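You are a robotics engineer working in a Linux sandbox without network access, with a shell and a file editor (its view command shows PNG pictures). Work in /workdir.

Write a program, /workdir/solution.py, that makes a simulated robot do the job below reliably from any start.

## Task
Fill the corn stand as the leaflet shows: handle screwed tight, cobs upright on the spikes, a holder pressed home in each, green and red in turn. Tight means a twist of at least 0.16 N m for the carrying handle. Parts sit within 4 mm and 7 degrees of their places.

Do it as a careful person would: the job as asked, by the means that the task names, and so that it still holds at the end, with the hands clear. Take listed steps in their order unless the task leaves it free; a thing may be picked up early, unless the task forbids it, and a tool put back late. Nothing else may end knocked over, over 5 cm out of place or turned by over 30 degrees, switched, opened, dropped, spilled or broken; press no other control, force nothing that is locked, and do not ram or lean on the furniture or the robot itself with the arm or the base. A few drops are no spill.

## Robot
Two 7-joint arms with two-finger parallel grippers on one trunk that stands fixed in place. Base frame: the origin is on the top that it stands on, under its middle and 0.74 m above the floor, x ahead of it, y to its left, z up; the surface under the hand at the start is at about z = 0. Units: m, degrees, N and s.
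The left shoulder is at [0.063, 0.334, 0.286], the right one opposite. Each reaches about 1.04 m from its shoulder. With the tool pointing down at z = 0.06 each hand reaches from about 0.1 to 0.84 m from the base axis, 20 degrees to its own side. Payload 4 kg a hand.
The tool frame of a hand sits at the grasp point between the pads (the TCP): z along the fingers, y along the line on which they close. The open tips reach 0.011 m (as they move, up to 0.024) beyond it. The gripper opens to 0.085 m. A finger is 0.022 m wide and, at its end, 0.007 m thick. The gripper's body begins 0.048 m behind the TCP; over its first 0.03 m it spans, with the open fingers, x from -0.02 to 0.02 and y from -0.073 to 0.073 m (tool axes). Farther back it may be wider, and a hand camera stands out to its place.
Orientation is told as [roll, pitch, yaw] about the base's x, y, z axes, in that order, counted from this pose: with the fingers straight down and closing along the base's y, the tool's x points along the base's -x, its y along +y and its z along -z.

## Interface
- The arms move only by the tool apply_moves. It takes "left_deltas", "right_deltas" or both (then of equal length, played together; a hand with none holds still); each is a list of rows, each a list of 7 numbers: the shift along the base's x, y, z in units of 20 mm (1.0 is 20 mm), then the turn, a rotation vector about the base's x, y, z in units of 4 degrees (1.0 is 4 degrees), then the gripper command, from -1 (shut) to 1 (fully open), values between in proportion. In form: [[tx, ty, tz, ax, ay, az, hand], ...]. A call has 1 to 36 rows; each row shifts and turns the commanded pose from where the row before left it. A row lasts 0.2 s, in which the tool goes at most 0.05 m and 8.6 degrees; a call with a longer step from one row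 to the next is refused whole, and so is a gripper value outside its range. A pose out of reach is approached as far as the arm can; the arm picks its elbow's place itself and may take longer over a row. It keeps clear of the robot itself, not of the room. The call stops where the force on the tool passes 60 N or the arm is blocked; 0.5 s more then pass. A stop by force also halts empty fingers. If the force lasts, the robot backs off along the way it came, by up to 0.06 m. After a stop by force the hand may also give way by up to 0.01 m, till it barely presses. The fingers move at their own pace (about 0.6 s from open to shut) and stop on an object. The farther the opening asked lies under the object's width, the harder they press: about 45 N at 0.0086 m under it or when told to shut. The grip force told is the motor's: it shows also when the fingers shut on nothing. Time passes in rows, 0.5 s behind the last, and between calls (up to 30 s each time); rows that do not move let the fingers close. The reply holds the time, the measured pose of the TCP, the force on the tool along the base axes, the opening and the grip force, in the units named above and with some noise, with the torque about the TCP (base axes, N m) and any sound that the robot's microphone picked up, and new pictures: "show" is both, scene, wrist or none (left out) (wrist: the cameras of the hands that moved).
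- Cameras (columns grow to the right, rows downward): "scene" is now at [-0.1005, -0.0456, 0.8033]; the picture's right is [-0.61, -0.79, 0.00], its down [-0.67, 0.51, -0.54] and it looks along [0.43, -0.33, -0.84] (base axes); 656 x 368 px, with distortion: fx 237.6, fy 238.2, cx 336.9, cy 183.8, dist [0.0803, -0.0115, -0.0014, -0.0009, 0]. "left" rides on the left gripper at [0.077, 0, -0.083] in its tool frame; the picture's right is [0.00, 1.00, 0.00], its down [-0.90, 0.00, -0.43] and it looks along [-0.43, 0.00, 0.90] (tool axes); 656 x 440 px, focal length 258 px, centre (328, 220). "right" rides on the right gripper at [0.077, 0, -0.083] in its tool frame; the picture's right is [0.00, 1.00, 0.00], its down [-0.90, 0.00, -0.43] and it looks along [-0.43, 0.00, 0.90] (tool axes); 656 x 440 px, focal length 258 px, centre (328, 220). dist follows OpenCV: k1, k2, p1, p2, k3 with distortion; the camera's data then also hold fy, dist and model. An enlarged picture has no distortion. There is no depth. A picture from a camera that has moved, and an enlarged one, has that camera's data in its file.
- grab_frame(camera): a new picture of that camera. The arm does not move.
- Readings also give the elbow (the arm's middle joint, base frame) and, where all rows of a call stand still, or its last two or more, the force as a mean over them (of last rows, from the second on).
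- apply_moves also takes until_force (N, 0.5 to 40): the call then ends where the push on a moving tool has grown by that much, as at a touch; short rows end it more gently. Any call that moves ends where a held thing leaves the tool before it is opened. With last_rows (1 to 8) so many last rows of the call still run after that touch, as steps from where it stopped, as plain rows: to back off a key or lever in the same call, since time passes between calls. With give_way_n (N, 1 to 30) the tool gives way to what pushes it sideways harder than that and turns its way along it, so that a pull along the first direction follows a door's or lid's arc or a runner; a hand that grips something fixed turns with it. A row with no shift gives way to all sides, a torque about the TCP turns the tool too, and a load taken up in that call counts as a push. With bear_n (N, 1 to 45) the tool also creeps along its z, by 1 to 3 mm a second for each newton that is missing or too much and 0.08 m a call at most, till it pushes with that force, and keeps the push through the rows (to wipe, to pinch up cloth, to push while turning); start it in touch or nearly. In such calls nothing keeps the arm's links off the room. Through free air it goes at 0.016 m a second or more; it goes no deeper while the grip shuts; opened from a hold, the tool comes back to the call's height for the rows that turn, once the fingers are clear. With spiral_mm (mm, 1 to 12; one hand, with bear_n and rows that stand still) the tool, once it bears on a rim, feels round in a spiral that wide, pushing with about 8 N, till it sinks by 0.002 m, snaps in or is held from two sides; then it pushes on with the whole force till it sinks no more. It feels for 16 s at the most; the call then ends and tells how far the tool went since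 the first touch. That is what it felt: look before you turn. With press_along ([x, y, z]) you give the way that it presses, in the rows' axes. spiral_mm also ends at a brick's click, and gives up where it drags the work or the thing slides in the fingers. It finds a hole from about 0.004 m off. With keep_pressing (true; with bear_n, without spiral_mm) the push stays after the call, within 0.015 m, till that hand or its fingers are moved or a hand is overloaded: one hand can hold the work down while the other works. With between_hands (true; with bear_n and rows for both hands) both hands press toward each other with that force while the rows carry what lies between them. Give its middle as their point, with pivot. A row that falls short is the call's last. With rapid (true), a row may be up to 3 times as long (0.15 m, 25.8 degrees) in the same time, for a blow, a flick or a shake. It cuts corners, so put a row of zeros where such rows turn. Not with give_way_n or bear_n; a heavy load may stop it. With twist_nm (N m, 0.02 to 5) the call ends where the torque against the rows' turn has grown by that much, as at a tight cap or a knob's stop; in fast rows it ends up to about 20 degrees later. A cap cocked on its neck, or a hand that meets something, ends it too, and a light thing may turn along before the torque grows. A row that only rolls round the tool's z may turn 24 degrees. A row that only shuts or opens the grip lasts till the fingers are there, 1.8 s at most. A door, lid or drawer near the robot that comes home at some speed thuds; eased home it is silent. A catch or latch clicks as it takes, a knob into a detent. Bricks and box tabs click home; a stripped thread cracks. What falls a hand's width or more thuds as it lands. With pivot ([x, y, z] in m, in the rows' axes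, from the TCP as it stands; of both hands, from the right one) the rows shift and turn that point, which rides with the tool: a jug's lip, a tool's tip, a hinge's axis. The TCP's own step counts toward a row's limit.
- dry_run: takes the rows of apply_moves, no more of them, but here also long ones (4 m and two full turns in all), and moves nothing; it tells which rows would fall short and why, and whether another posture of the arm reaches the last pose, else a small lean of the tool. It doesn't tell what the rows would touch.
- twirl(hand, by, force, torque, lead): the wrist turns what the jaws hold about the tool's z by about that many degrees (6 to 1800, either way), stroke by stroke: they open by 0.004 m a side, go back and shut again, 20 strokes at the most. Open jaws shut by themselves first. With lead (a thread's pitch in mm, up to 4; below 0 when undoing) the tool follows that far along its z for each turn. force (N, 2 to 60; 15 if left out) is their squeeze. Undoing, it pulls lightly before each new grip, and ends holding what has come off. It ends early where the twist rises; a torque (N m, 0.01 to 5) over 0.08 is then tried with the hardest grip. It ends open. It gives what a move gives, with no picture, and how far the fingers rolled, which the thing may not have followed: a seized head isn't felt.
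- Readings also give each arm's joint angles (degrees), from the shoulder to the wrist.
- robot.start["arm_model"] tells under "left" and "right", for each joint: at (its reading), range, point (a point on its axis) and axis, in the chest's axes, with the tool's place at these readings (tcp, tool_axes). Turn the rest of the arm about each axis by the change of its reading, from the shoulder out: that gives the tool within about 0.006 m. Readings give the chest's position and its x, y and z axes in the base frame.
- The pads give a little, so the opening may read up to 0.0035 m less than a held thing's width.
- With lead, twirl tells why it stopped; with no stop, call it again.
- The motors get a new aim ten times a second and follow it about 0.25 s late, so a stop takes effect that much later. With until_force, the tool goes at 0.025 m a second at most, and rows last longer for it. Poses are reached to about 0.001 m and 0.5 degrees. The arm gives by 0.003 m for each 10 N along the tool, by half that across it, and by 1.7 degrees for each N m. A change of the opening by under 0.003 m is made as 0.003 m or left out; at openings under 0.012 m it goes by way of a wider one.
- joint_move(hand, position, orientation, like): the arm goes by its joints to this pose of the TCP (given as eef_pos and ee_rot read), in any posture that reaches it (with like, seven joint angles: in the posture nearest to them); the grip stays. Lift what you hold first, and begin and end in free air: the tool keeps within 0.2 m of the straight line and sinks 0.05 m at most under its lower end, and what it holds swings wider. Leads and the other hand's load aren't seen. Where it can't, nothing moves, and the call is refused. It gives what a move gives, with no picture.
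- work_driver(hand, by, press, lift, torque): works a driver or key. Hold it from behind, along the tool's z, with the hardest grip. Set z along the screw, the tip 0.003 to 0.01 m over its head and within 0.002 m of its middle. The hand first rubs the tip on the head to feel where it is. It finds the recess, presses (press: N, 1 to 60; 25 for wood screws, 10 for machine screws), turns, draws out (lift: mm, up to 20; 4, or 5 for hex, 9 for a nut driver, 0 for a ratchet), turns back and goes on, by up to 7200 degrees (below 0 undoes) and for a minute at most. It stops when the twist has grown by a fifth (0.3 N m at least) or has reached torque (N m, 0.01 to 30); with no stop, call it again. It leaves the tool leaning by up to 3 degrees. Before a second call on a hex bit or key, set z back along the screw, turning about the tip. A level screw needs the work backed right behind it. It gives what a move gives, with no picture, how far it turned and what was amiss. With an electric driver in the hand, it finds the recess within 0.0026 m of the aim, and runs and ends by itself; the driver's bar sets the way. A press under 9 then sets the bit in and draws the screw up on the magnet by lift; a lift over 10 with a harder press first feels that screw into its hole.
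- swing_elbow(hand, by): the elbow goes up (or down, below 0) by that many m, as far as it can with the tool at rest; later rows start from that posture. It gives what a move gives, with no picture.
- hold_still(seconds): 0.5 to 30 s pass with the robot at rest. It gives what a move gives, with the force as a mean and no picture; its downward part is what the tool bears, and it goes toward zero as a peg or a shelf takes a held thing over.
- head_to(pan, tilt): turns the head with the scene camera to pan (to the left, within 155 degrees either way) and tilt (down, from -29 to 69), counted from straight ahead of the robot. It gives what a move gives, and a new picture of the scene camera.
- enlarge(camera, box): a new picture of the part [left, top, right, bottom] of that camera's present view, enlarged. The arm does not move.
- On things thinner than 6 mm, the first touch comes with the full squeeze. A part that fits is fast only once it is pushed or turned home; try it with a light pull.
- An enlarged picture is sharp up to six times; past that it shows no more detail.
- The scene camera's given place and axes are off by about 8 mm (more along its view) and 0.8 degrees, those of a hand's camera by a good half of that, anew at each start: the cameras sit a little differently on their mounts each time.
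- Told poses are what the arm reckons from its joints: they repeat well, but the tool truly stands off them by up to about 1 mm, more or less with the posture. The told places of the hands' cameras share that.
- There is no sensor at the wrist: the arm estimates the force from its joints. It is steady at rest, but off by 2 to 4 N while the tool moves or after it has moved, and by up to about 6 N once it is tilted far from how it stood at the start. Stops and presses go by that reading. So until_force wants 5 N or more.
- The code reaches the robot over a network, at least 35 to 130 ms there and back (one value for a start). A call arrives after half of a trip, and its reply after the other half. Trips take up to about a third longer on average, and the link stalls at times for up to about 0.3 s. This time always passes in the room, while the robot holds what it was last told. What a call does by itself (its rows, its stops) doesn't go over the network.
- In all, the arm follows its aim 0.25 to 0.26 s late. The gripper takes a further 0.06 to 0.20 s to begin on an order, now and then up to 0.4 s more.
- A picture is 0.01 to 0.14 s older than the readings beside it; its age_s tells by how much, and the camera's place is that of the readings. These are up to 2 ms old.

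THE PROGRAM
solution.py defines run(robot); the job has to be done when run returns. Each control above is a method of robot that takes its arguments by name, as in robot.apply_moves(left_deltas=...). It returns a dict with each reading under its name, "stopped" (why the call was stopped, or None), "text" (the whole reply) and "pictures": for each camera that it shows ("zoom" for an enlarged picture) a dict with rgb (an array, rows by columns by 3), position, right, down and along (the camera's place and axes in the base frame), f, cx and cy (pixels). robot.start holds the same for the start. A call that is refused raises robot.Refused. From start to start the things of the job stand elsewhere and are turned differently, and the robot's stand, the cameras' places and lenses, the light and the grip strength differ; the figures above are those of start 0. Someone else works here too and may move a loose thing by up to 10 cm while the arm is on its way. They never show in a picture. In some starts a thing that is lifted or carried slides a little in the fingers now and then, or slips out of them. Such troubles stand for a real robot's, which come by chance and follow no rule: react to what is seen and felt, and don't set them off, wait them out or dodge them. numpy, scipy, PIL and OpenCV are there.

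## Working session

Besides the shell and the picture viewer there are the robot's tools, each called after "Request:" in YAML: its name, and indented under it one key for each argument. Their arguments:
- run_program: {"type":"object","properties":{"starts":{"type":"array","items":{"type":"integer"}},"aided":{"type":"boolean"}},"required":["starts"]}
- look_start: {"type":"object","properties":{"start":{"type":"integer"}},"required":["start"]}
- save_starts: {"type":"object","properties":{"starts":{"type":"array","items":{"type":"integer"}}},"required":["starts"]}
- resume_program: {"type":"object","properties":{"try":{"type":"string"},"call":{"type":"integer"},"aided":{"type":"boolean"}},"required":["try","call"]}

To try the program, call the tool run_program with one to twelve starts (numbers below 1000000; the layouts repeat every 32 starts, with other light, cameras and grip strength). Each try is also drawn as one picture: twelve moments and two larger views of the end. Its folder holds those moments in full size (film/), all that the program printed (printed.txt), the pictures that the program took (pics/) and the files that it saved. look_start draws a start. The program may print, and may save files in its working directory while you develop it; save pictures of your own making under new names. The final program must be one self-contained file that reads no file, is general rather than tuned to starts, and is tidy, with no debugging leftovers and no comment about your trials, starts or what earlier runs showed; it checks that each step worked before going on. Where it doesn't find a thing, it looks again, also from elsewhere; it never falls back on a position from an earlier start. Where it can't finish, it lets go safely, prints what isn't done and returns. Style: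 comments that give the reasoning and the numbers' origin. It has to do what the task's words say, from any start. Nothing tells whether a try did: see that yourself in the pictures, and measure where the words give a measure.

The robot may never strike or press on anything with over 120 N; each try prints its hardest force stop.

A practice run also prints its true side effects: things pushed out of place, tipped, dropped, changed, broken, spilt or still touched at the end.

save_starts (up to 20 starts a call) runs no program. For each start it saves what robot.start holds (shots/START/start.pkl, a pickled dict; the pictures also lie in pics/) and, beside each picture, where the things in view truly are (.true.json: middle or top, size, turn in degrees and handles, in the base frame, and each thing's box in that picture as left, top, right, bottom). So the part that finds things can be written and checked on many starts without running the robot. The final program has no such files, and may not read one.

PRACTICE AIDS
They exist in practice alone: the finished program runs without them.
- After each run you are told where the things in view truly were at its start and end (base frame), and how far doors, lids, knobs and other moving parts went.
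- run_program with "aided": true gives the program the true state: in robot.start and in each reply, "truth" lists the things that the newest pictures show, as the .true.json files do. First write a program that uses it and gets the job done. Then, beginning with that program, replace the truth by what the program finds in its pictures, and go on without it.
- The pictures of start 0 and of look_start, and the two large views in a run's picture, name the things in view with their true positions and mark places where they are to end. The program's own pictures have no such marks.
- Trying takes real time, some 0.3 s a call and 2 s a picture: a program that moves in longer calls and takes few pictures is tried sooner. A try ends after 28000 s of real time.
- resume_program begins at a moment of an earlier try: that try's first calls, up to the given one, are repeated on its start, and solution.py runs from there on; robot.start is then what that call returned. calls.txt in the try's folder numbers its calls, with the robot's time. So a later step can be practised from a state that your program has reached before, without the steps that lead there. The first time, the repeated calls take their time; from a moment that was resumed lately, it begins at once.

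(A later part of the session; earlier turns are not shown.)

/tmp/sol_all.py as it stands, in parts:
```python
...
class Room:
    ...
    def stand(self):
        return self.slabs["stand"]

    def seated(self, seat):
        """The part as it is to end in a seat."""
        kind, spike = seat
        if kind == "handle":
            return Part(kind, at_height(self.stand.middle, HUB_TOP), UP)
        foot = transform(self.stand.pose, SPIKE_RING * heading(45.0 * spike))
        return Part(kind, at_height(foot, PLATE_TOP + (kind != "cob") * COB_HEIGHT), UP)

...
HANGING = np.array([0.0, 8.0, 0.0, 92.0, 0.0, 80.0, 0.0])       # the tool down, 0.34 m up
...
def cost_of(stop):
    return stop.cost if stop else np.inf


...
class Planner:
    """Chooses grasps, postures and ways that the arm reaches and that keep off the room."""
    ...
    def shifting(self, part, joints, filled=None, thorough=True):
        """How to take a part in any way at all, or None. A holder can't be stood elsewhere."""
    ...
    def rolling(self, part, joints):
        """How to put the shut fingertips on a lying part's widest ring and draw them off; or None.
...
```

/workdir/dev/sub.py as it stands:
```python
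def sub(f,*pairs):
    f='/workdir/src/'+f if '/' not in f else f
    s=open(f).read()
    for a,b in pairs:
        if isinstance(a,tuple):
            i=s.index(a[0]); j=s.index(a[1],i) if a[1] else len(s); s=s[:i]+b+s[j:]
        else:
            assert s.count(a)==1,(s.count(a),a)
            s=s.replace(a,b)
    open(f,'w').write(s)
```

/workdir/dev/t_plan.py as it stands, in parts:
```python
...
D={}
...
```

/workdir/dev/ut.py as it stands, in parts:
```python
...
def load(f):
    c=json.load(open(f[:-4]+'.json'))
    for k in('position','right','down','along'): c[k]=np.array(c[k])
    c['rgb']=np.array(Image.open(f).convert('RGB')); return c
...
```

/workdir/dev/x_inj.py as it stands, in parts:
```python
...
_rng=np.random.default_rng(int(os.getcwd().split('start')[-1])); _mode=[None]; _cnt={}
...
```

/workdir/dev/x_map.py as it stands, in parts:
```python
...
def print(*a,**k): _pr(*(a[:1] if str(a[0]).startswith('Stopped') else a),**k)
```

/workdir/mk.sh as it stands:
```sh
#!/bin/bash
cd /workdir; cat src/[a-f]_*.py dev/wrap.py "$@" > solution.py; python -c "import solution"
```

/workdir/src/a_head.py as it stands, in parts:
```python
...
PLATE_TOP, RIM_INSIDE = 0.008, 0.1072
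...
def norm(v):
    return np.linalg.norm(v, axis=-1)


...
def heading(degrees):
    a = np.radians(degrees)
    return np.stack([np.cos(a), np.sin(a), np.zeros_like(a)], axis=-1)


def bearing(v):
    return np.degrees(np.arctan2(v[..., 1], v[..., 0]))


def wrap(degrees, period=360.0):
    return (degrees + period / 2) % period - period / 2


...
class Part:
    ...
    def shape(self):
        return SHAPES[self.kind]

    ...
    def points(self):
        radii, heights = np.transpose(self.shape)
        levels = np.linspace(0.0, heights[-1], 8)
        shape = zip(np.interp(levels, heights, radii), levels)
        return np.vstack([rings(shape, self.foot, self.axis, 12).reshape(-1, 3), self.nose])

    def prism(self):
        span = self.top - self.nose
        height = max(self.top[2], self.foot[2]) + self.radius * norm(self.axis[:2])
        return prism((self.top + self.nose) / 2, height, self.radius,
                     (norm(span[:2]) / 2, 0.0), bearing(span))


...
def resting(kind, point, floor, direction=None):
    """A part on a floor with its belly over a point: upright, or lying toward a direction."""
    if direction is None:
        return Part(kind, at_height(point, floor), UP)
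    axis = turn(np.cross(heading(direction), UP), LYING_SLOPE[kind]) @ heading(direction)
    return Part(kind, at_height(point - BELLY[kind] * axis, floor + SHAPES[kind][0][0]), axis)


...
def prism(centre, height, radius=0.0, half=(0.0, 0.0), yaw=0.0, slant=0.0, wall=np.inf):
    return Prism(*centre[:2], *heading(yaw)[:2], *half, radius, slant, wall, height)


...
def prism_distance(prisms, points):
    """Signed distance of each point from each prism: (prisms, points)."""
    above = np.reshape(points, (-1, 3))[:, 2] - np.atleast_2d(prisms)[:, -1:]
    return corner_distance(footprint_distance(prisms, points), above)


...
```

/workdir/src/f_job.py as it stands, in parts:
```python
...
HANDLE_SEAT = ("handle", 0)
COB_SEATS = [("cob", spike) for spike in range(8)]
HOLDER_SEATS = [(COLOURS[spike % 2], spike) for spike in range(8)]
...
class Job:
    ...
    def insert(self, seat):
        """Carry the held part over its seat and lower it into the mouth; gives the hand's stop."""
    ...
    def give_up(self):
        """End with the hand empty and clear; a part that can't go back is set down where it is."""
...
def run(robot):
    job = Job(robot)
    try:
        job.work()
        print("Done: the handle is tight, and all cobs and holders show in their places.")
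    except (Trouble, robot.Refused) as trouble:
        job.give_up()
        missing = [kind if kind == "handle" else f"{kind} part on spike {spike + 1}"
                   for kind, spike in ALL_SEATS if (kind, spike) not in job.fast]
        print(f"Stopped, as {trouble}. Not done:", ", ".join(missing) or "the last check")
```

```bash
cd /workdir && ls dev/*.py | tr '\n' ' '; echo; cat dev/t_route*.py | head -60; sed -n 70,100p dev/wrap.py; head -c 600 runs/051_start3034/calls.txt
```

```text
dev/base.py dev/cal0.py dev/collect1.py dev/collect2.py dev/lib.py dev/mkres.py dev/mont.py dev/mos.py dev/pm.py dev/rl.py dev/sg_flats.py dev/solution_038.py dev/sub.py dev/t1.py dev/t_ba.py dev/t_blk.py dev/t_blk2.py dev/t_cal.py dev/t_cal2.py dev/t_cov.py dev/t_cov2.py dev/t_dim.py dev/t_dr.py dev/t_ex.py dev/t_exp.py dev/t_f.py dev/t_find.py dev/t_h.py dev/t_h2.py dev/t_h3.py dev/t_held.py dev/t_hh.py dev/t_jm.py dev/t_la.py dev/t_map.py dev/t_plan.py dev/t_press.py dev/t_r87.py dev/t_roll.py dev/t_rooms.py dev/t_route.py dev/t_route2.py dev/t_route3.py dev/t_s2.py dev/t_scen.py dev/t_seat.py dev/t_sing.py dev/t_slip.py dev/t_st.py dev/t_survey.py dev/t_sv.py dev/t_v.py dev/ut.py dev/wrap.py dev/x_blk.py dev/x_drop.py dev/x_inj.py dev/x_jm.py dev/x_map.py dev/x_pull.py dev/x_r.py dev/x_res.py dev/x_stud.py dev/x_wall.py dev/x_wall2.py dev/x_wedge.py 
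# collects routes of held parts into /tmp/routes.pkl
from t_plan import *
import copy
def one(k):
    J=F(D[k]); L=[]; r0=J.planner.route
    def route(a,b,o,h):
        if h: L.append((k,a,b,o,h,copy.deepcopy(J.room))); L[-1][-1].bare=None
        return [b]
    J.planner.route=route; J.work(); return L
if __name__=='__main__':
    pickle.dump(sum(Pool(2).map(one,[int(a) for a in sys.argv[2:]],1),[]),open(sys.argv[1],'wb'))
from t_plan import *
L=[l for l in pickle.load(open(sys.argv[1],'rb')) if l[4].kind in COLOURS]
for k,a,b,o,h,R in L[:int(sys.argv[2])]:
    P=Planner(K,R); r=[a]+P.route(a,b,o,h); T=np.vstack([K.track(x,y) for x,y in zip(r,r[1:])]); O=R.obstacles()
    W=P.straight_ways(a,b); info=[]
    for w in W:
        w=[a,*w,b]; Q=np.vstack([np.linspace(x,y,8) for x,y in zip(w,w[1:])]); Q2=np.vstack([np.linspace(x,y,60) for x,y in zip(w,w[1:])])
        info.append((min(P.clearance(O,q,o,h) for q in Q),K.freedom(Q2).min()))
    info=np.reshape(info,(-1,2)); d=norm(T[-1]-T[0]); l=norm(np.diff(T,axis=0)).sum()
    if l>1.4*d: print(k,a.round().astype(int),b.round().astype(int),'d%.2f l%.2f top%.2f'%(d,l,T[:,2].max()),'valid',len(W),'clear',(info[:,0]>.02).sum(),'free',((info[:,0]>.02)&(info[:,1]>6)).sum())
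from t_plan import *
L=pickle.load(open(sys.argv[1],'rb'))
def ev(mode):
    out=[]
    for k,a,b,o,h,R in L:
        P=Planner(K,R)
        if mode==0: P.straight_ways=lambda *a:[]
        t=time.time(); r=[a]+P.route(a,b,o,h); t=time.time()-t
        T=np.vstack([K.track(x,y) for x,y in zip(r,r[1:])]); W=np.repeat([max(1,np.abs(y-x).max()/25,norm(np.diff(K.track(x,y),axis=0)).sum()/.12)+.5 for x,y in zip(r,r[1:])],9)/9
        d=unit((T[-1]-T[0])[:2]); s=np.clip((T-T[0])[:,:2]@d,0,norm((T[-1]-T[0])[:2])); dev=norm((T-T[0])[:,:2]-s[:,None]*d)
        out.append((h.kind in COLOURS,norm(np.diff(T,axis=0)).sum(),W.sum(),(W*T[:,2]).sum()/W.sum(),dev.max(),W[dev>.08].sum(),W[norm((T-R.stand.middle)[:,:2])<.1].sum(),len(r)-1,t))
    return np.array(out)
print('len secs meanz maxdev secs_off secs_overstand legs cpu')
for o in Pool(2).map(ev,[0,1]):
    for h in (0,1): print(h,o[o[:,0]==h,1:].mean(0).round(3))
                while fr: st.append(fr.f_code.co_name); fr = fr.f_back
                tag = [x for x in st if x != 'g'][1]
                _L.append(dict(tag=tag, call=s.n, tool=J.arm.pose, opening=J.arm.opening, truth=r.get('truth'), mount=J.camera.mount, gains=J.camera.gains,
                               held=J.held and vars(J.held), filled=list(J.room.filled), slabs={k: v.pose for k, v in J.room.slabs.items()}, loose=[vars(p) for p in J.room.loose], scenery=list(np.array(J.room.scenery)), joints=J.arm.joints))
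                _log('PIC', s.n, tag)
            return r
        return g
_init = Job.__init__
def _i(self, robot): _init(self, robot); _J[:] = [self]
Job.__init__ = _i
def run(robot):
    _F[:] = [open('log.txt', 'w')]; t = time.process_time()
    try: _run(_Robot(robot))
    except Exception: traceback.print_exc(limit=-3, file=sys.stdout)
    pickle.dump(_L, open('log.pkl', 'wb')); pickle.dump(_M, open('jm.pkl', 'wb'))
    print('t %.0f cpu %.0f pics %d' % (_J[0].arm.reading['t'], time.process_time()-t, len(_L)))
1 0.9 s apply_moves
2 4.7 s apply_moves
3 5.4 s apply_moves
4 10.2 s joint_move
5 10.3 s grab_frame
6 12.3 s joint_move
7 12.4 s grab_frame
8 14.5 s joint_move
9 14.5 s grab_frame
10 16.6 s joint_move
11 16.6 s grab_frame
12 18.9 s joint_move
13 18.9 s grab_frame
14 21.0 s joint_move
15 21.0 s grab_frame
16 31.9 s joint_move
17 32.0 s enlarge
18 36.7 s joint_move
19 36.8 s enlarge
20 39.8 s joint_move
21 39.8 s enlarge
22 44.0 s joint_move
23 44.0 s enlarge
24 50.4 s joint_move
25 50.4 s enlarge
26 56.9 s joint_move
27 56.9 s enlarge
28 64.6 s apply_moves
29 66.3 s joint_move
30 66.4 s enlarge
```

```bash
cd /workdir && cat dev/t_slip.py | head -30; sed -n 1,40p dev/t_plan.py
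```

```text
import glob,sys,re
for f in sorted(sum((glob.glob(f'/workdir/runs/{p}/log.txt') for p in sys.argv[1:]),[])):
    L=[re.sub(' +',' ',l).strip() for l in open(f)]; n=0
    for i,l in enumerate(L):
        if ' >pick' in l: n+=1; pk=l
        if ' lower ' in l: tl=int(l.split()[0])
        if 'slipped' in l and 'slipped' not in L[i-1]:
            snd=[x.split('SOUND')[1] for x in L[i-3:i+9] if 'SOUND' in x]
            nxt=next((x for x in L[i:] if ' >pick' in x),'')
            print(f.split('/')[-2],'pick',n,l.split()[1],'dt',int(l.split()[0])-tl,pk.split(None,2)[2][:26],snd,'->',nxt.split(None,2)[-1][:52])
import sys; sys.path.insert(0,'/workdir/dev')
from rl import *
from multiprocessing import Pool
import types
K=Kinematics(pickle.load(open('/workdir/shots/0/start.pkl','rb')))
def room(l):
    R=Room(K.shoulder); R.scenery=[Prism(*(p if len(p)==10 else np.insert(p,8,np.inf))) for p in l['scenery']]; R.filled=list(l['filled']); R.far_end=.52; R.slabs={k:Slab(k,p) for k,p in l['slabs'].items()}; R.loose=[Part(**p) for p in l['loose']]; R.bare=np.ones(GROUND.shape[:2]); return R
D={}
for d in sorted(glob.glob('/workdir/runs/0[23]*/log.pkl')):
    try: D[int(d.split('start')[1].split('/')[0])%32]=room(next(l for l in pickle.load(open(d,'rb')) if l['tag']=='look_again' and len(l['loose'])==17))
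    except Exception: pass
class FArm:
    def __init__(s): s.joints=np.array([0,4,0,85,0,81,0.]); s.aim=s.pose=K.forward(s.joints)[0]; s.opening=s.jaws=.085; s.force=np.zeros(3)
    def grip(s,o): s.jaws=o; s.opening=o if o else max(s.opening-.016,.0156)
    def line(s,g,*a,**k):
        q=K.continued(s.joints,g)
        if q is not None: s.joints=q
        s.aim=s.pose=g
    def rows(s,*a,**k): pass
class F(Job):
    def __init__(s,R):
        s.room=R; s.kinematics=K; s.planner=Planner(K,R); s.arm=FArm(); s.held=None; s.o=[]; s.C=[]; s.fast=set(); s.flips=0
    def travel(s,stop,rise=RISE):
        g=shifted(stop.pose,rise*UP)
        if not s.is_over(stop,rise):
            r=[s.arm.joints]+list(s.planner.route(s.arm.joints,stop.posture,s.arm.opening,s.held)); P=np.vstack([np.linspace(a,b,20) for a,b in zip(r,r[1:])]); T=np.array([K.forward(q)[0][:3,3] for q in P]); flip=r[0][5]*r[-1][5]<0; s.flips+=flip
            if s.held: s.C.append((s.held.kind in COLOURS,flip,norm(np.diff(T,axis=0)).sum(),T[:,2].max(),T[:,2].mean(),np.abs(np.diff(P,axis=0)).max(1).sum(),s.grasp.cost,stop.cost,len(r)-1,K.freedom(P).min(),(norm((T-s.room.stand.middle)[:,:2])<.1).sum()/20))
        s.arm.joints=stop.posture; s.arm.aim=s.arm.pose=g
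    def look_again(s,p): return p
    def stand_in_place(s): return True
    def measure_held(s,*a): pass
    def screw_tight(s,*a): pass
    def check_width(s,*a): pass
    def review(s,*seats): s.room.filled+=[x for x in seats if x not in s.room.filled]; s.inspect_stand(); return []
    def inspect_stand(s): s.travel(needed(s.planner.viewpoint(s.room.stand.middle,s.arm.joints,s.held),'view'),0.)
    def lower(s,g): s.arm.line(g); return 0
    def shift(s,p): s.o.append('shift'); Job.shift(s,p)
    def press(s,*a): s.arm.snapped=True
    def park_left_arm(s): pass
    def persist(s,step,*a):
```

```bash
cd /workdir && python dev/t_slip.py '0[2-5]*' | grep -v "cob(\|handle(" | awk '{print $1,$4,$6}' | tr '\n' ';' | cut -c1-2500; echo; grep -l "x_inj\|inject" dev/*.py; python dev/t_slip.py '051*' | cut -c1-170
```

```text
020_start67 !travel 4;020_start67 !travel 5;020_start72 !travel 6;032_start68 !travel 12;033_start84 !travel 10;033_start84 !travel 10;033_start84 !travel 10;033_start84 !insert 19;

dev/x_inj.py
051_start3032 pick 18 !travel dt 8 red([ 483.6 -367.2 10.8] [ [] -> red([ 488.9 -610.1 10.8] [ 0.046 -0.991 -0.122] m0.8
051_start3033 pick 11 !travel dt 8 cob([ 239.6 -317.6 4. ] [0 [' heard: thud'] -> cob([ 230.2 -460.3 22.5] [-0.427 -0.904 -0.035] m0.8
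051_start3034 pick 15 !travel dt 13 red([ 269.9 -765.1 10.8] [ [' heard: thud'] -> red([ 485.1 -640.5 10.8] [-0.844 -0.522 -0.122] m0.8
051_start3034 pick 20 !travel dt 15 red([ 76.3 -778.6 10.8] [  [] -> red([ 328.5 -740.6 10.8] [-0.436 -0.892 -0.122] m0.8
051_start3039 pick 7 !rise dt 3 cob([ 330.9 -135.3 4. ] [0 [] -> cob([238.7 -47.2 0. ] [0. 0. 1.] m0.87) plan
051_start3039 pick 21 !travel dt 6 red([ 317. -804. 10.8] [ 0 [' heard: thud'] -> red([ 356.4 -775.4 10.8] [-0.889 -0.441 -0.122] m0.8Traceback (most recent call last):
  File "/workdir/dev/t_slip.py", line 10, in <module>
    print(f.split('/')[-2],'pick',n,l.split()[1],'dt',int(l.split()[0])-tl,pk.split(None,2)[2][:26],snd,'->',nxt.split(None,2)[-1][:52])
                                                                                                             ~~~~~~~~~~~~~~~~~^^^^
IndexError: list index out of range
```

```bash
cd /workdir && sed -n 40,70p dev/t_plan.py; cat > dev/t_ring.py <<'E'
from t_plan import *
import copy
def one(i):
    rng=np.random.default_rng(i); R=copy.deepcopy(D[int(rng.choice(list(D)))]); R.loose=[]
    n=int(rng.integers(0,8)); P=Planner(K,R); R.filled=[HANDLE_SEAT,*COB_SEATS]; R.filled+=[HOLDER_SEATS[k] for k in rng.permutation(8)[:n]]
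    while True:
        r=rng.uniform(.02,.06); p=resting('red',R.stand.middle+r*heading(rng.uniform(0,360)),PLATE_TOP,rng.uniform(0,360))
        if prism_distance(np.array([R.seated(s).prism() for s in R.filled]),p.points()).min()>0: break
    R.loose=[p]; t=time.time(); g=P.shifting(p,HANGING)
    return '%d n%d r%.0f dir%.0f cost %.1f %s t%.0f'%(i,n,r*1000,wrap(bearing(p.axis)-bearing(p.belly-R.stand.middle)),cost_of(g),'' if not g else np.round(P.knacks[-1:],3),time.time()-t)
if __name__=='__main__':
    for s in Pool(2).map(one,range(int(sys.argv[1])),1): print(s)
E
timeout 550 python dev/t_ring.py 16
```

```text
    def persist(s,step,*a):
        try: a and s.fill(*a)
        except Trouble as e:
            s.o.append('!!%s %s!!'%(a,e)); s.held=None
            if a and a[0] not in s.room.filled: s.room.filled.append(a[0])
def one(k):
    J=F(D[k]); t=time.time(); J.work(); return k,J.o,J.C,J.flips,time.time()-t
if __name__=='__main__':
    R=Pool(2).map(one,[int(a) for a in sys.argv[1:]] or sorted(D),1); C=np.array(sum((r[2] for r in R),[]))
    print(len(R),'layouts; shifts',sum(r[1].count('shift') for r in R),'flips',sum(r[3] for r in R),'cpu',np.mean([r[4] for r in R]).round(),[(r[0],o) for r in R for o in r[1] if o!='shift'])
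    print('holder flip length top meanz deg graspcost seatcost legs freedom overstand')
    for h in (0,1): print((C[:,0]==h).sum(),C[C[:,0]==h].mean(0).round(3),'\n   ',np.percentile(C[C[:,0]==h],90,axis=0).round(3),'\n   ',np.sort(C[C[:,0]==h,9])[:8].round(1))
0 n5 r42 dir-43 cost inf  t10
1 n4 r32 dir-115 cost inf  t11
2 n2 r46 dir40 cost inf  t8
3 n0 r39 dir-153 cost inf  t8
4 n7 r41 dir164 cost inf  t11
5 n6 r37 dir-28 cost inf  t10
6 n4 r27 dir94 cost inf  t7
7 n5 r31 dir68 cost inf  t11
8 n2 r24 dir-86 cost inf  t8
9 n6 r31 dir74 cost inf  t8
10 n7 r37 dir-47 cost inf  t10
11 n1 r40 dir-96 cost inf  t7
12 n2 r42 dir54 cost inf  t8
13 n6 r36 dir-144 cost inf  t8
14 n6 r47 dir44 cost inf  t9
15 n5 r38 dir-70 cost inf  t10
```

```bash
cd /workdir && cat dev/x_inj.py
```

```text
import os
_rng=np.random.default_rng(int(os.getcwd().split('start')[-1])); _mode=[None]; _cnt={}
def _drop(J,v):
    A=J.arm; _log('INJECT',_mode[0],J.held.moved(A.pose)); print('inject',_mode[0],J.held.kind); _mode[0]=None
    A.jaws=A.opening+.005; A.line(shifted(A.aim,v+1e-5),max(norm(v)/3,1e-3)); A.line(shifted(A.aim,.03*UP),.012); A.grip(0.); J.check_hold('left the tool')
_p=Job.pick; _r=Job.rise; _s=Job.swing; _l=Job.lower
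def pick(J,part,plan):
    k=part.kind; _cnt[k]=_cnt.get(k,0)+1; p=(.6 if _cnt[k]==1 else 0) if k=='handle' else .25
    _mode[0]=_rng.choice(['lift','travel','seat'],p=[.35,.55,.1]) if _rng.random()<p else None
    return _p(J,part,plan)
def rise(J,h=RISE):
    if J.held and _mode[0]=='lift': _r(J,_rng.uniform(.02,.08)); _drop(J,.02*UP+.003*heading(_rng.uniform(0,360)))
    return _r(J,h)
def swing(J,a,b,goal=None):
    if J.held and _mode[0]=='travel':
        f=_rng.uniform(.1,.9); _s(J,a,a+f*(b-a)); F=J.kinematics.forward
        _drop(J,.02*unit(F(a+(f+.02)*(b-a))[0][:3,3]-F(a+f*(b-a))[0][:3,3]))
    return _s(J,a,b,goal)
def lower(J,goal):
    if J.held and _mode[0]=='seat': J.arm.line(shifted(goal,_rng.uniform(.03,.08)*UP),.005); _drop(J,0*UP)
    return _l(J,goal)
Job.pick,Job.rise,Job.swing,Job.lower=pick,rise,swing,lower
```

```bash
cd /workdir && python - <<'E'
import sys; sys.path.insert(0,'dev')
from sub import sub
sub('dev/x_inj.py',("if J.held and _mode[0]=='travel':","if J.held and _mode[0]=='travel' and _rng.random()<.25:"),("else .25","else .3"),("p=[.35,.55,.1]","p=[.2,.7,.1]"))
sub('f_job.py',('''    except (Trouble, robot.Refused) as trouble:
        job.give_up()
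''','''    except Exception as trouble:        # whatever it was, the hand has to end empty and clear
        job.give_up()
'''))
E
./mk.sh dev/x_inj.py
```

```text
Traceback (most recent call last):
  File "<string>", line 1, in <module>
    import solution
  File "/workdir/solution.py", line 2220, in <module>
    _rng=np.random.default_rng(int(os.getcwd().split('start')[-1])); _mode=[None]; _cnt={}
                               ~~~^^^^^^^^^^^^^^^^^^^^^^^^^^^^^^^^
ValueError: invalid literal for int() with base 10: '/workdir'
```

Request:
run_program:
  starts: [4001,4004,4007,4010,4013,4016,4018,4022]
  aided: true

```text
start 4001: the program ran to its end; ended at 1407 s after 645 calls; force stops 0; side effects: none; picture: runs/052_start4001/film.png
truly, at the start (base frame, m): corn stand middle [0.31, -0.57, 0.02], turned -90.0 degrees; corn cob middle [0.278, -0.255, 0.038], turned -92.0 degrees; corn cob middle [0.276, -0.323, 0.038], turned -52.0 degrees; corn cob middle [0.274, -0.391, 0.038], turned -12.0 degrees; corn cob middle [0.36, -0.258, 0.038], turned 28.0 degrees; corn cob middle [0.356, -0.394, 0.038], turned 68.0 degrees; corn cob middle [0.442, -0.26, 0.038], turned 108.0 degrees; corn cob middle [0.44, -0.328, 0.038], turned 148.0 degrees; corn cob middle [0.438, -0.396, 0.038], turned -172.0 degrees; carrying handle middle [0.37, -0.81, 0.101], turned 90.0 degrees; green corn holder middle [0.473, -0.525, 0.01], turned 3.0 degrees; green corn holder middle [0.118, -0.941, 0.01], turned -118.0 degrees; green corn holder middle [0.141, -0.812, 0.01], turned -114.0 degrees; green corn holder middle [0.453, -0.775, 0.01], turned -45.0 degrees; red corn holder middle [0.255, -0.832, 0.033], turned -144.0 degrees; red corn holder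 middle [0.31, -0.939, 0.01], turned 57.0 degrees
truly, at the end (base frame, m): corn stand middle [0.309, -0.569, 0.02], turned -90.0 degrees; corn cob middle [0.365, -0.513, 0.042], turned -126.0 degrees; corn cob middle [0.365, -0.624, 0.042], turned 8.0 degrees; corn cob middle [0.388, -0.569, 0.042], turned -27.0 degrees; corn cob middle [0.255, -0.515, 0.042], turned 28.0 degrees; corn cob middle [0.254, -0.625, 0.042], turned 113.0 degrees; corn cob middle [0.31, -0.648, 0.042], turned 48.0 degrees; corn cob middle [0.31, -0.491, 0.042], turned 144.0 degrees; corn cob middle [0.231, -0.57, 0.042], turned 109.0 degrees; carrying handle middle [0.309, -0.569, 0.093], turned 64.0 degrees; green corn holder middle [0.31, -0.648, 0.085], turned -122.0 degrees; green corn holder middle [0.388, -0.569, 0.085], turned 106.0 degrees; green corn holder middle [0.231, -0.57, 0.085], turned -130.0 degrees; green corn holder middle [0.31, -0.491, 0.085], turned 31.0 degrees; red corn holder middle [0.255, -0.515, 0.085], turned -134.0 degrees; red corn holder middle [0.365, -0.513, 0.085], turned 58.0 degrees
inject lift cob
Trouble: the cob part slipped out of the fingers
Trouble: the fingers shut on nothing
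inject travel green
Trouble: the green part slipped out of the fingers
Done: the handle is tight, and all cobs and holders show in their places.
t 1407 cpu 152 pics 144

start 4004: the program ran to its end; ended at 1404 s after 665 calls; force stops 0; side effects: none; picture: runs/052_start4004/film.png
truly, at the start (base frame, m): corn stand middle [0.308, -0.366, 0.02], turned -90.0 degrees; corn cob middle [0.277, -0.06, 0.038], turned -88.0 degrees; corn cob middle [0.28, -0.128, 0.038], turned -48.0 degrees; corn cob middle [0.283, -0.196, 0.038], turned -8.0 degrees; corn cob middle [0.359, -0.057, 0.038], turned 32.0 degrees; corn cob middle [0.365, -0.192, 0.038], turned 72.0 degrees; corn cob middle [0.441, -0.053, 0.038], turned 112.0 degrees; corn cob middle [0.444, -0.121, 0.038], turned 152.0 degrees; corn cob middle [0.447, -0.189, 0.038], turned -168.0 degrees; carrying handle middle [0.37, -0.61, 0.101], turned 90.0 degrees; green corn holder middle [0.467, -0.532, 0.01], turned -89.0 degrees; green corn holder middle [0.475, -0.393, 0.01], turned 179.0 degrees; green corn holder middle [0.376, -0.773, 0.01], turned -126.0 degrees; red corn holder middle [0.305, -0.542, 0.033], turned 90.0 degrees; red corn holder middle [0.239, -0.811, 0.01], turned -110.0 degrees; red corn holder middle [0.09, -0.717, 0.01], turned 148.0 degrees
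truly, at the end (base frame, m): corn stand middle [0.308, -0.366, 0.02], turned -90.0 degrees; corn cob middle [0.23, -0.365, 0.042], turned 52.0 degrees; corn cob middle [0.307, -0.444, 0.042], turned -113.0 degrees; corn cob middle [0.253, -0.31, 0.042], turned -42.0 degrees; corn cob middle [0.252, -0.42, 0.042], turned 57.0 degrees; corn cob middle [0.309, -0.287, 0.042], turned -13.0 degrees; corn cob middle [0.364, -0.311, 0.042], turned 82.0 degrees; corn cob middle [0.386, -0.366, 0.042], turned 67.0 degrees; corn cob middle [0.362, -0.422, 0.042], turned 58.0 degrees; carrying handle middle [0.308, -0.366, 0.093], turned 93.0 degrees; green corn holder middle [0.386, -0.366, 0.085], turned 124.0 degrees; green corn holder middle [0.307, -0.444, 0.085], turned -64.0 degrees; green corn holder middle [0.309, -0.287, 0.085], turned 61.0 degrees; green corn holder middle [0.23, -0.365, 0.085], turned 51.0 degrees; red corn holder middle [0.364, -0.311, 0.085], turned 105.0 degrees; red corn holder middle [0.253, -0.31, 0.085], turned 104.0 degrees
inject lift cob
Trouble: the cob part slipped out of the fingers
inject travel green
Trouble: the green part slipped out of the fingers
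inject travel red
Trouble: the red part slipped out of the fingers
inject lift green
Trouble: the green part slipped out of the fingers
Done: the handle is tight, and all cobs and holders show in their places.
t 1404 cpu 125 pics 120

start 4007: the program ran to its end; ended at 1434 s after 575 calls; force stops 0; side effects: none; picture: runs/052_start4007/film.png
truly, at the start (base frame, m): corn stand middle [0.31, -0.57, 0.02], turned -90.0 degrees; corn cob middle [0.274, -0.243, 0.038], turned -92.0 degrees; corn cob middle [0.271, -0.311, 0.038], turned -52.0 degrees; corn cob middle [0.268, -0.379, 0.038], turned -12.0 degrees; corn cob middle [0.356, -0.247, 0.038], turned 28.0 degrees; corn cob middle [0.35, -0.383, 0.038], turned 68.0 degrees; corn cob middle [0.438, -0.25, 0.038], turned 108.0 degrees; corn cob middle [0.435, -0.318, 0.038], turned 148.0 degrees; corn cob middle [0.432, -0.386, 0.038], turned -172.0 degrees; carrying handle middle [0.37, -0.81, 0.101], turned 90.0 degrees; green corn holder middle [0.139, -0.727, 0.01], turned -176.0 degrees; green corn holder middle [0.476, -0.609, 0.01], turned -121.0 degrees; green corn holder middle [0.167, -0.809, 0.01], turned 38.0 degrees; green corn holder middle [0.308, -0.954, 0.01], turned -55.0 degrees; red corn holder middle [0.465, -0.519, 0.01], turned -145.0 degrees; red corn holder middle [0.472, -0.691, 0.01], turned 73.0 degrees
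truly, at the end (base frame, m): corn stand middle [0.31, -0.57, 0.02], turned -90.0 degrees; corn cob middle [0.365, -0.515, 0.042], turned -157.0 degrees; corn cob middle [0.388, -0.57, 0.042], turned -82.0 degrees; corn cob middle [0.31, -0.648, 0.042], turned -7.0 degrees; corn cob middle [0.31, -0.492, 0.042], turned -22.0 degrees; corn cob middle [0.283, -0.594, 0.029], turned 59.0 degrees; corn cob middle [0.231, -0.57, 0.042], turned 7.0 degrees; corn cob middle [0.254, -0.625, 0.042], turned 178.0 degrees; corn cob middle [0.255, -0.515, 0.042], turned 142.0 degrees; carrying handle middle [0.31, -0.57, 0.093], turned 63.0 degrees; green corn holder middle [0.139, -0.727, 0.01], turned -176.0 degrees; green corn holder middle [0.476, -0.609, 0.01], turned -121.0 degrees; green corn holder middle [0.167, -0.809, 0.01], turned 38.0 degrees; green corn holder middle [0.308, -0.954, 0.01], turned -55.0 degrees; red corn holder middle [0.465, -0.519, 0.01], turned -145.0 degrees; red corn holder middle [0.472, -0.691, 0.01], turned 73.0 degrees
Trouble: the hand met something on its way down
inject lift red
Trouble: the red part slipped out of the fingers
inject travel cob
Trouble: the cob part slipped out of the fingers
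Trouble: found no grasp
Trouble: found no grasp
Trouble: found no grasp
Trouble: found no grasp
Trouble: found no grasp
Trouble: found no grasp
Trouble: found no grasp
Trouble: found no grasp
Trouble: found no grasp
Trouble: found no grasp
Stopped, as a step has failed ten times. Not done: cob part on spike 8, green part on spike 1, red part on spike 2, green part on spike 3, red part on spike 4, green part on spike 5, red part on spike 6, green part on spike 7, red part on spike 8
t 1434 cpu 360 pics 179

start 4010: the program ran to its end; ended at 1507 s after 671 calls; force stops 0; side effects: none; picture: runs/052_start4010/film.png
truly, at the start (base frame, m): corn stand middle [0.205, -0.58, 0.02], turned 178.0 degrees; corn cob middle [0.218, -0.26, 0.038], turned -84.0 degrees; corn cob middle [0.225, -0.328, 0.038], turned -44.0 degrees; corn cob middle [0.232, -0.395, 0.038], turned -4.0 degrees; corn cob middle [0.3, -0.251, 0.038], turned 36.0 degrees; corn cob middle [0.314, -0.387, 0.038], turned 76.0 degrees; corn cob middle [0.381, -0.243, 0.038], turned 116.0 degrees; corn cob middle [0.388, -0.31, 0.038], turned 156.0 degrees; corn cob middle [0.396, -0.378, 0.038], turned -164.0 degrees; carrying handle middle [0.37, -0.81, 0.101], turned 90.0 degrees; green corn holder middle [0.44, -0.58, 0.01], turned 121.0 degrees; green corn holder middle [0.123, -0.757, 0.01], turned -155.0 degrees; green corn holder middle [0.207, -0.746, 0.01], turned 178.0 degrees; green corn holder middle [0.467, -0.853, 0.01], turned 122.0 degrees; red corn holder middle [0.381, -0.53, 0.01], turned -51.0 degrees; red corn holder middle [0.406, -0.64, 0.01], turned -52.0 degrees
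truly, at the end (base frame, m): corn stand middle [0.205, -0.581, 0.02], turned 178.0 degrees; corn cob middle [0.284, -0.584, 0.042], turned -169.0 degrees; corn cob middle [0.259, -0.638, 0.042], turned -149.0 degrees; corn cob middle [0.203, -0.66, 0.042], turned 2.0 degrees; corn cob middle [0.149, -0.635, 0.042], turned -4.0 degrees; corn cob middle [0.261, -0.528, 0.042], turned 1.0 degrees; corn cob middle [0.127, -0.579, 0.042], turned -14.0 degrees; corn cob middle [0.152, -0.524, 0.042], turned 96.0 degrees; corn cob middle [0.208, -0.503, 0.042], turned 172.0 degrees; carrying handle middle [0.205, -0.581, 0.093], turned 44.0 degrees; green corn holder middle [0.127, -0.579, 0.085], turned -149.0 degrees; green corn holder middle [0.203, -0.66, 0.085], turned -122.0 degrees; green corn holder middle [0.284, -0.584, 0.085], turned 11.0 degrees; green corn holder middle [0.208, -0.503, 0.085], turned -51.0 degrees; red corn holder middle [0.259, -0.638, 0.085], turned 167.0 degrees; red corn holder middle [0.149, -0.635, 0.085], turned 121.0 degrees
inject travel red
Trouble: the red part slipped out of the fingers
inject travel red
Trouble: the red part slipped out of the fingers
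inject lift red
Trouble: the red part slipped out of the fingers
Trouble: the green part slipped out of the fingers
Done: the handle is tight, and all cobs and holders show in their places.
t 1507 cpu 125 pics 129

start 4013: the program ran to its end; ended at 2185 s after 890 calls; force stops 0; side effects: none; picture: runs/052_start4013/film.png
truly, at the start (base frame, m): corn stand middle [0.308, -0.568, 0.02], turned -92.0 degrees; corn cob middle [0.272, -0.243, 0.038], turned -94.0 degrees; corn cob middle [0.267, -0.311, 0.038], turned -54.0 degrees; corn cob middle [0.261, -0.379, 0.038], turned -14.0 degrees; corn cob middle [0.354, -0.249, 0.038], turned 26.0 degrees; corn cob middle [0.343, -0.385, 0.038], turned 66.0 degrees; corn cob middle [0.435, -0.256, 0.038], turned 106.0 degrees; corn cob middle [0.43, -0.323, 0.038], turned 146.0 degrees; corn cob middle [0.425, -0.391, 0.038], turned -174.0 degrees; carrying handle middle [0.37, -0.81, 0.101], turned 90.0 degrees; green corn holder middle [0.486, -0.613, 0.01], turned -48.0 degrees; green corn holder middle [0.459, -0.781, 0.01], turned 131.0 degrees; green corn holder middle [0.14, -0.644, 0.01], turned -170.0 degrees; green corn holder middle [0.092, -0.795, 0.01], turned 171.0 degrees; red corn holder middle [0.502, -0.907, 0.01], turned -58.0 degrees; red corn holder middle [0.485, -0.722, 0.01], turned 143.0 degrees
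truly, at the end (base frame, m): corn stand middle [0.309, -0.569, 0.02], turned -92.0 degrees; corn cob middle [0.366, -0.515, 0.042], turned -129.0 degrees; corn cob middle [0.362, -0.626, 0.042], turned -160.0 degrees; corn cob middle [0.387, -0.572, 0.042], turned -40.0 degrees; corn cob middle [0.256, -0.512, 0.042], turned -19.0 degrees; corn cob middle [0.306, -0.647, 0.042], turned 76.0 degrees; corn cob middle [0.312, -0.491, 0.042], turned 55.0 degrees; corn cob middle [0.252, -0.622, 0.042], turned 175.0 degrees; corn cob middle [0.231, -0.567, 0.042], turned 180.0 degrees; carrying handle middle [0.309, -0.569, 0.093], turned 152.0 degrees; green corn holder middle [0.387, -0.572, 0.085], turned -101.0 degrees; green corn holder middle [0.312, -0.491, 0.085], turned 51.0 degrees; green corn holder middle [0.306, -0.647, 0.085], turned 48.0 degrees; green corn holder middle [0.231, -0.567, 0.085], turned -104.0 degrees; red corn holder middle [0.362, -0.626, 0.085], turned -42.0 degrees; red corn holder middle [0.366, -0.515, 0.085], turned 42.0 degrees
inject seat red
Trouble: the red part slipped out of the fingers
inject lift green
Trouble: the green part slipped out of the fingers
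inject seat green
Trouble: the green part slipped out of the fingers
inject travel red
Trouble: the red part slipped out of the fingers
inject travel red
Trouble: the red part slipped out of the fingers
Trouble: found no grasp
Trouble: found no grasp
Trouble: found no grasp
Trouble: found no grasp
Trouble: found no grasp
Trouble: found no grasp
Trouble: found no grasp
Trouble: found no grasp
Trouble: found no grasp
Trouble: found no grasp
Stopped, as a step has failed ten times. Not done: red part on spike 6
t 2185 cpu 476 pics 229

start 4016: the program ran to its end; ended at 2531 s after 1171 calls; force stops 0; side effects: none; picture: runs/052_start4016/film.png
truly, at the start (base frame, m): corn stand middle [0.31, -0.37, 0.02], turned -90.0 degrees; corn cob middle [0.267, -0.041, 0.038], turned -91.0 degrees; corn cob middle [0.266, -0.109, 0.038], turned -51.0 degrees; corn cob middle [0.265, -0.177, 0.038], turned -11.0 degrees; corn cob middle [0.349, -0.042, 0.038], turned 29.0 degrees; corn cob middle [0.347, -0.178, 0.038], turned 69.0 degrees; corn cob middle [0.431, -0.044, 0.038], turned 109.0 degrees; corn cob middle [0.43, -0.112, 0.038], turned 149.0 degrees; corn cob middle [0.429, -0.18, 0.038], turned -171.0 degrees; carrying handle middle [0.37, -0.61, 0.101], turned 90.0 degrees; green corn holder middle [0.316, -0.769, 0.01], turned -172.0 degrees; green corn holder middle [0.092, -0.47, 0.01], turned 143.0 degrees; green corn holder middle [0.217, -0.527, 0.01], turned 10.0 degrees; green corn holder middle [0.454, -0.566, 0.01], turned -30.0 degrees; red corn holder middle [0.26, -0.756, 0.01], turned -99.0 degrees; red corn holder middle [0.166, -0.33, 0.01], turned 153.0 degrees
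truly, at the end (base frame, m): corn stand middle [0.31, -0.369, 0.02], turned -90.0 degrees; corn cob middle [0.231, -0.369, 0.042], turned 49.0 degrees; corn cob middle [0.364, -0.424, 0.042], turned -156.0 degrees; corn cob middle [0.254, -0.313, 0.042], turned 155.0 degrees; corn cob middle [0.387, -0.369, 0.042], turned -26.0 degrees; corn cob middle [0.309, -0.291, 0.042], turned -17.0 degrees; corn cob middle [0.254, -0.424, 0.042], turned 105.0 degrees; corn cob middle [0.365, -0.313, 0.042], turned 147.0 degrees; corn cob middle [0.309, -0.448, 0.042], turned 104.0 degrees; carrying handle middle [0.31, -0.369, 0.093], turned 154.0 degrees; green corn holder middle [0.387, -0.369, 0.085], turned 93.0 degrees; green corn holder middle [0.231, -0.369, 0.085], turned -164.0 degrees; green corn holder middle [0.309, -0.448, 0.085], turned -99.0 degrees; green corn holder middle [0.309, -0.291, 0.085], turned 60.0 degrees; red corn holder middle [0.254, -0.313, 0.085], turned 76.0 degrees; red corn holder middle [0.365, -0.313, 0.085], turned -64.0 degrees
inject travel cob
Trouble: the cob part slipped out of the fingers
inject travel red
Trouble: the red part slipped out of the fingers
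inject travel cob
Trouble: the cob part slipped out of the fingers
inject travel green
Trouble: the green part slipped out of the fingers
inject seat green
Trouble: the green part slipped out of the fingers
inject lift green
Trouble: the green part slipped out of the fingers
inject travel green
Trouble: the green part slipped out of the fingers
Trouble: the red part is not where it was seen
inject travel green
Trouble: the green part slipped out of the fingers
inject travel green
Trouble: the green part slipped out of the fingers
inject travel red
Trouble: the red part slipped out of the fingers
inject seat red
Trouble: the red part slipped out of the fingers
inject seat red
Trouble: the red part slipped out of the fingers
Done: the handle is tight, and all cobs and holders show in their places.
t 2531 cpu 302 pics 283

start 4018: the program ran to its end; ended at 1734 s after 773 calls; force stops 0; side effects: none; picture: runs/052_start4018/film.png
truly, at the start (base frame, m): corn stand middle [0.31, -0.37, 0.02], turned -90.0 degrees; corn cob middle [0.231, -0.059, 0.038], turned -85.0 degrees; corn cob middle [0.237, -0.127, 0.038], turned -45.0 degrees; corn cob middle [0.243, -0.194, 0.038], turned -5.0 degrees; corn cob middle [0.313, -0.052, 0.038], turned 35.0 degrees; corn cob middle [0.324, -0.187, 0.038], turned 75.0 degrees; corn cob middle [0.394, -0.045, 0.038], turned 115.0 degrees; corn cob middle [0.4, -0.113, 0.038], turned 155.0 degrees; corn cob middle [0.406, -0.18, 0.038], turned -165.0 degrees; carrying handle middle [0.37, -0.61, 0.101], turned 90.0 degrees; green corn holder middle [0.473, -0.675, 0.01], turned -45.0 degrees; green corn holder middle [0.125, -0.72, 0.01], turned 135.0 degrees; green corn holder middle [0.464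, -0.473, 0.01], turned -98.0 degrees; green corn holder middle [0.074, -0.566, 0.01], turned -147.0 degrees; red corn holder middle [0.277, -0.497, 0.01], turned -38.0 degrees; red corn holder middle [0.267, -0.787, 0.01], turned -79.0 degrees
truly, at the end (base frame, m): corn stand middle [0.31, -0.37, 0.02], turned -90.0 degrees; corn cob middle [0.233, -0.371, 0.042], turned 55.0 degrees; corn cob middle [0.366, -0.316, 0.042], turned -90.0 degrees; corn cob middle [0.389, -0.371, 0.042], turned -26.0 degrees; corn cob middle [0.311, -0.292, 0.042], turned -35.0 degrees; corn cob middle [0.31, -0.449, 0.042], turned 9.0 degrees; corn cob middle [0.255, -0.315, 0.042], turned 95.0 degrees; corn cob middle [0.366, -0.426, 0.042], turned 99.0 degrees; corn cob middle [0.255, -0.426, 0.042], turned -160.0 degrees; carrying handle middle [0.31, -0.37, 0.093], turned 152.0 degrees; green corn holder middle [0.31, -0.449, 0.085], turned -98.0 degrees; green corn holder middle [0.233, -0.371, 0.085], turned -119.0 degrees; green corn holder middle [0.389, -0.371, 0.085], turned -75.0 degrees; green corn holder middle [0.311, -0.292, 0.085], turned 78.0 degrees; red corn holder middle [0.366, -0.316, 0.085], turned -50.0 degrees; red corn holder middle [0.255, -0.315, 0.085], turned 103.0 degrees
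Trouble: the fingers shut on nothing
inject travel cob
Trouble: the cob part slipped out of the fingers
inject lift cob
Trouble: the cob part slipped out of the fingers
inject travel cob
Trouble: the cob part slipped out of the fingers
inject travel cob
Trouble: the cob part slipped out of the fingers
inject travel red
Trouble: the red part slipped out of the fingers
Done: the handle is tight, and all cobs and holders show in their places.
t 1734 cpu 187 pics 155

start 4022: the program ran to its end; ended at 1339 s after 615 calls; force stops 0; side effects: none; picture: runs/052_start4022/film.png
truly, at the start (base frame, m): corn stand middle [0.31, -0.37, 0.02], turned -90.0 degrees; corn cob middle [0.239, -0.054, 0.038], turned -85.0 degrees; corn cob middle [0.244, -0.122, 0.038], turned -45.0 degrees; corn cob middle [0.25, -0.189, 0.038], turned -5.0 degrees; corn cob middle [0.32, -0.047, 0.038], turned 35.0 degrees; corn cob middle [0.331, -0.183, 0.038], turned 75.0 degrees; corn cob middle [0.402, -0.04, 0.038], turned 115.0 degrees; corn cob middle [0.408, -0.108, 0.038], turned 155.0 degrees; corn cob middle [0.413, -0.176, 0.038], turned -165.0 degrees; carrying handle middle [0.37, -0.61, 0.101], turned 90.0 degrees; green corn holder middle [0.371, -0.753, 0.01], turned -134.0 degrees; green corn holder middle [0.467, -0.337, 0.01], turned -166.0 degrees; green corn holder middle [0.118, -0.56, 0.01], turned -77.0 degrees; green corn holder middle [0.156, -0.466, 0.01], turned -110.0 degrees; red corn holder middle [0.149, -0.65, 0.01], turned -129.0 degrees; red corn holder middle [0.472, -0.466, 0.01], turned 171.0 degrees
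truly, at the end (base frame, m): corn stand middle [0.31, -0.371, 0.02], turned -90.0 degrees; corn cob middle [0.233, -0.371, 0.042], turned 54.0 degrees; corn cob middle [0.389, -0.371, 0.042], turned -145.0 degrees; corn cob middle [0.365, -0.426, 0.042], turned -110.0 degrees; corn cob middle [0.366, -0.315, 0.042], turned 2.0 degrees; corn cob middle [0.31, -0.449, 0.042], turned -70.0 degrees; corn cob middle [0.255, -0.426, 0.042], turned 120.0 degrees; corn cob middle [0.311, -0.292, 0.042], turned 178.0 degrees; corn cob middle [0.255, -0.315, 0.042], turned 175.0 degrees; carrying handle middle [0.31, -0.371, 0.093], turned 157.0 degrees; green corn holder middle [0.389, -0.371, 0.085], turned -81.0 degrees; green corn holder middle [0.233, -0.371, 0.085], turned -119.0 degrees; green corn holder middle [0.31, -0.449, 0.085], turned 77.0 degrees; green corn holder middle [0.311, -0.292, 0.085], turned 77.0 degrees; red corn holder middle [0.255, -0.426, 0.085], turned -129.0 degrees; red corn holder middle [0.255, -0.315, 0.086], turned 123.0 degrees
inject lift cob
Trouble: the cob part slipped out of the fingers
Trouble: the fingers shut on nothing
inject lift cob
Trouble: the cob part slipped out of the fingers
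Trouble: the green part slipped out of the fingers
Done: the handle is tight, and all cobs and holders show in their places.
t 1339 cpu 140 pics 118
```

```bash
cd /workdir && grep -h "INJECT" runs/052_start4007/log.txt | tail -1; grep -h "INJECT" runs/052_start4013/log.txt | tail -1;  grep "   cob(\|stand(" runs/052_start4007/log.txt | tail -2 | cut -c1-150; grep "   red(" runs/052_start4013/log.txt | tail -2 | cut -c1-150; python - <<'E'
import pickle,glob,cv2,numpy as np
ims=[]
for r in ('052_start4007','052_start4013'):
    L=pickle.load(open(f'runs/{r}/log.pkl','rb')); fs=[f for f in sorted(glob.glob(f'runs/{r}/pics/*.png'),key=lambda f:int(f.split('/')[-1].split('_')[0])) if '/000_' not in f][-len(L):]
    f=[f for l,f in zip(L,fs) if l['tag']=='inspect_stand'][-1]; im=cv2.imread(f); ims.append(cv2.resize(im,(450,int(450*im.shape[0]/im.shape[1])))[:400])
h=min(i.shape[0] for i in ims); cv2.imwrite('/tmp/pm.png',np.hstack([i[:h] for i in ims]))
E
```

```text
   598    INJECT travel cob([ 336.4 -610.6  221.1] [-0.    -0.002  1.   ] m0.83)
  1302    INJECT travel red([ 190.9 -848.   110. ] [-0.654 -0.754 -0.065] m0.83)
  1412       stand([ 309.6 -570.6] -0.1 m0.56)
  1412       cob([ 310.6 -611.1   30.5] [-0.855  0.518 -0.035] m0.50)
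  2083       red([ 288.4 -608.7   18.8] [-0.354  0.927 -0.122] m0.50)
  2161       red([ 287.8 -609.    18.8] [-0.367  0.922 -0.122] m0.48)
```

View /tmp/pm.png

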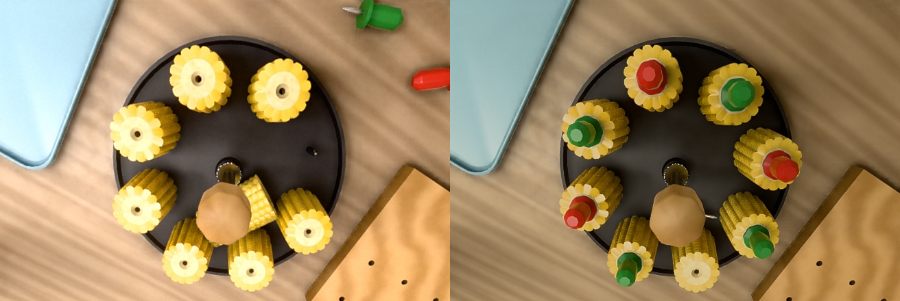

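```bash
cd /workdir && cat > dev/t_ring.py <<'E'
from t_plan import *
import copy
def one(i):
    rng=np.random.default_rng(i); R=copy.deepcopy(D[int(rng.choice(list(D)))]); R.loose=[]; kind='cob' if i%4==3 else 'red'
    n=int(rng.integers(0,8))*(kind=='red'); P=Planner(K,R); R.filled=[HANDLE_SEAT,*COB_SEATS]; R.filled+=[HOLDER_SEATS[k] for k in rng.permutation(8)[:n]]
    while True:
        r=rng.uniform(.02,.06); a=rng.uniform(-180,180); p=resting(kind,R.stand.middle+r*heading(a),PLATE_TOP,rng.uniform(0,360))
        if prism_distance(np.array([R.seated(s).prism() for s in R.filled]),p.points()).min()>-.004-.004*(kind=='cob'): break
    R.loose=[p]; t=time.time(); out=[]
    for s in sorted(COB_SEATS,key=lambda s:norm(R.seated(s).foot-p.belly))[:5]:
        R.filled=[f for f in R.filled if f[1]!=s[1] or f[0]=='handle']; g=P.shifting(p,HANGING); out.append('%.1f/%.1f'%(cost_of(g),cost_of(P.rolling(p,HANGING))))
        if cost_of(g)<7: break
    return '%d %s n%d r%.0f a%.0f dir%.0f %s t%.0f'%(i,kind,n,r*1000,a,wrap(bearing(p.axis)-a),out,time.time()-t)
if __name__=='__main__':
    for s in Pool(2).map(one,range(int(sys.argv[1])),1): print(s)
E
timeout 570 python dev/t_ring.py 24
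```

```text
0 red n5 r49 a-117 dir68 ['inf/inf', '9.0/inf', '9.0/inf', '7.1/inf', '7.1/inf'] t44
1 red n4 r37 a118 dir29 ['inf/inf', '9.5/inf', '8.0/inf', '8.0/inf', '8.3/inf'] t41
2 red n2 r42 a-126 dir-78 ['inf/inf', '11.0/10.6', '10.0/10.6', '9.9/10.6', '9.9/10.6'] t31
3 cob n0 r35 a4 dir-65 ['inf/12.0', 'inf/10.0', '5.2/10.0'] t21
4 red n7 r35 a109 dir-46 ['inf/inf', 'inf/inf', '7.5/inf', '7.8/inf', '7.8/inf'] t42
5 red n6 r36 a-164 dir-179 ['inf/inf', 'inf/inf', '12.4/inf', '12.4/inf', '10.6/inf'] t35
6 red n4 r33 a65 dir-21 ['inf/inf', '8.9/inf', '6.6/inf'] t25
7 cob n0 r31 a-88 dir-112 ['inf/12.0', '9.6/12.0', '5.7/10.1'] t21
8 red n2 r24 a-8 dir94 ['inf/inf', 'inf/13.1', '10.6/13.1', '10.6/13.1', '11.0/13.1'] t36
9 red n6 r23 a-178 dir117 ['inf/inf', 'inf/inf', 'inf/inf', 'inf/inf', 'inf/inf'] t35
10 red n7 r25 a68 dir-125 ['inf/inf', 'inf/12.3', '9.5/12.3', '9.3/12.3', '9.1/12.3'] t49
11 cob n0 r39 a-53 dir-94 ['7.9/11.6', '7.9/10.0', '5.1/10.0'] t29
12 red n2 r37 a-17 dir-175 ['inf/inf', '9.4/inf', '5.0/14.4'] t37
13 red n6 r36 a6 dir36 ['inf/inf', '7.5/inf', '6.9/17.8'] t37
14 red n6 r43 a89 dir-66 ['inf/inf', '7.7/inf', '7.1/12.5', '7.1/12.5', '7.1/12.5'] t64
15 cob n0 r38 a171 dir110 ['13.5/11.6', '13.5/11.6', '5.6/10.3'] t32
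16 red n4 r27 a-38 dir138 ['inf/inf', 'inf/12.2', '8.1/12.2', '8.1/12.2', '7.9/12.2'] t64
17 red n6 r35 a-26 dir-114 ['inf/inf', 'inf/10.8', '11.0/10.0', '7.2/10.0', '7.2/10.0'] t48
18 red n3 r39 a-136 dir-111 ['inf/inf', 'inf/inf', '8.4/inf', '8.4/inf', '7.3/inf'] t55
19 cob n0 r38 a100 dir94 ['inf/inf', '9.4/inf', '5.7/inf'] t25
20 red n2 r31 a-71 dir98 ['inf/inf', 'inf/13.2', '9.5/12.3', '9.5/12.3', '10.2/12.3'] t47
21 red n6 r58 a63 dir8 ['inf/inf', '7.5/inf', '5.5/13.4'] t27
22 red n2 r40 a60 dir88 ['inf/inf', 'inf/inf', '8.0/inf', '8.0/inf', '7.7/inf'] t55
23 cob n0 r35 a-140 dir-56 ['inf/12.0', '8.5/12.0', '5.1/10.1'] t28
```

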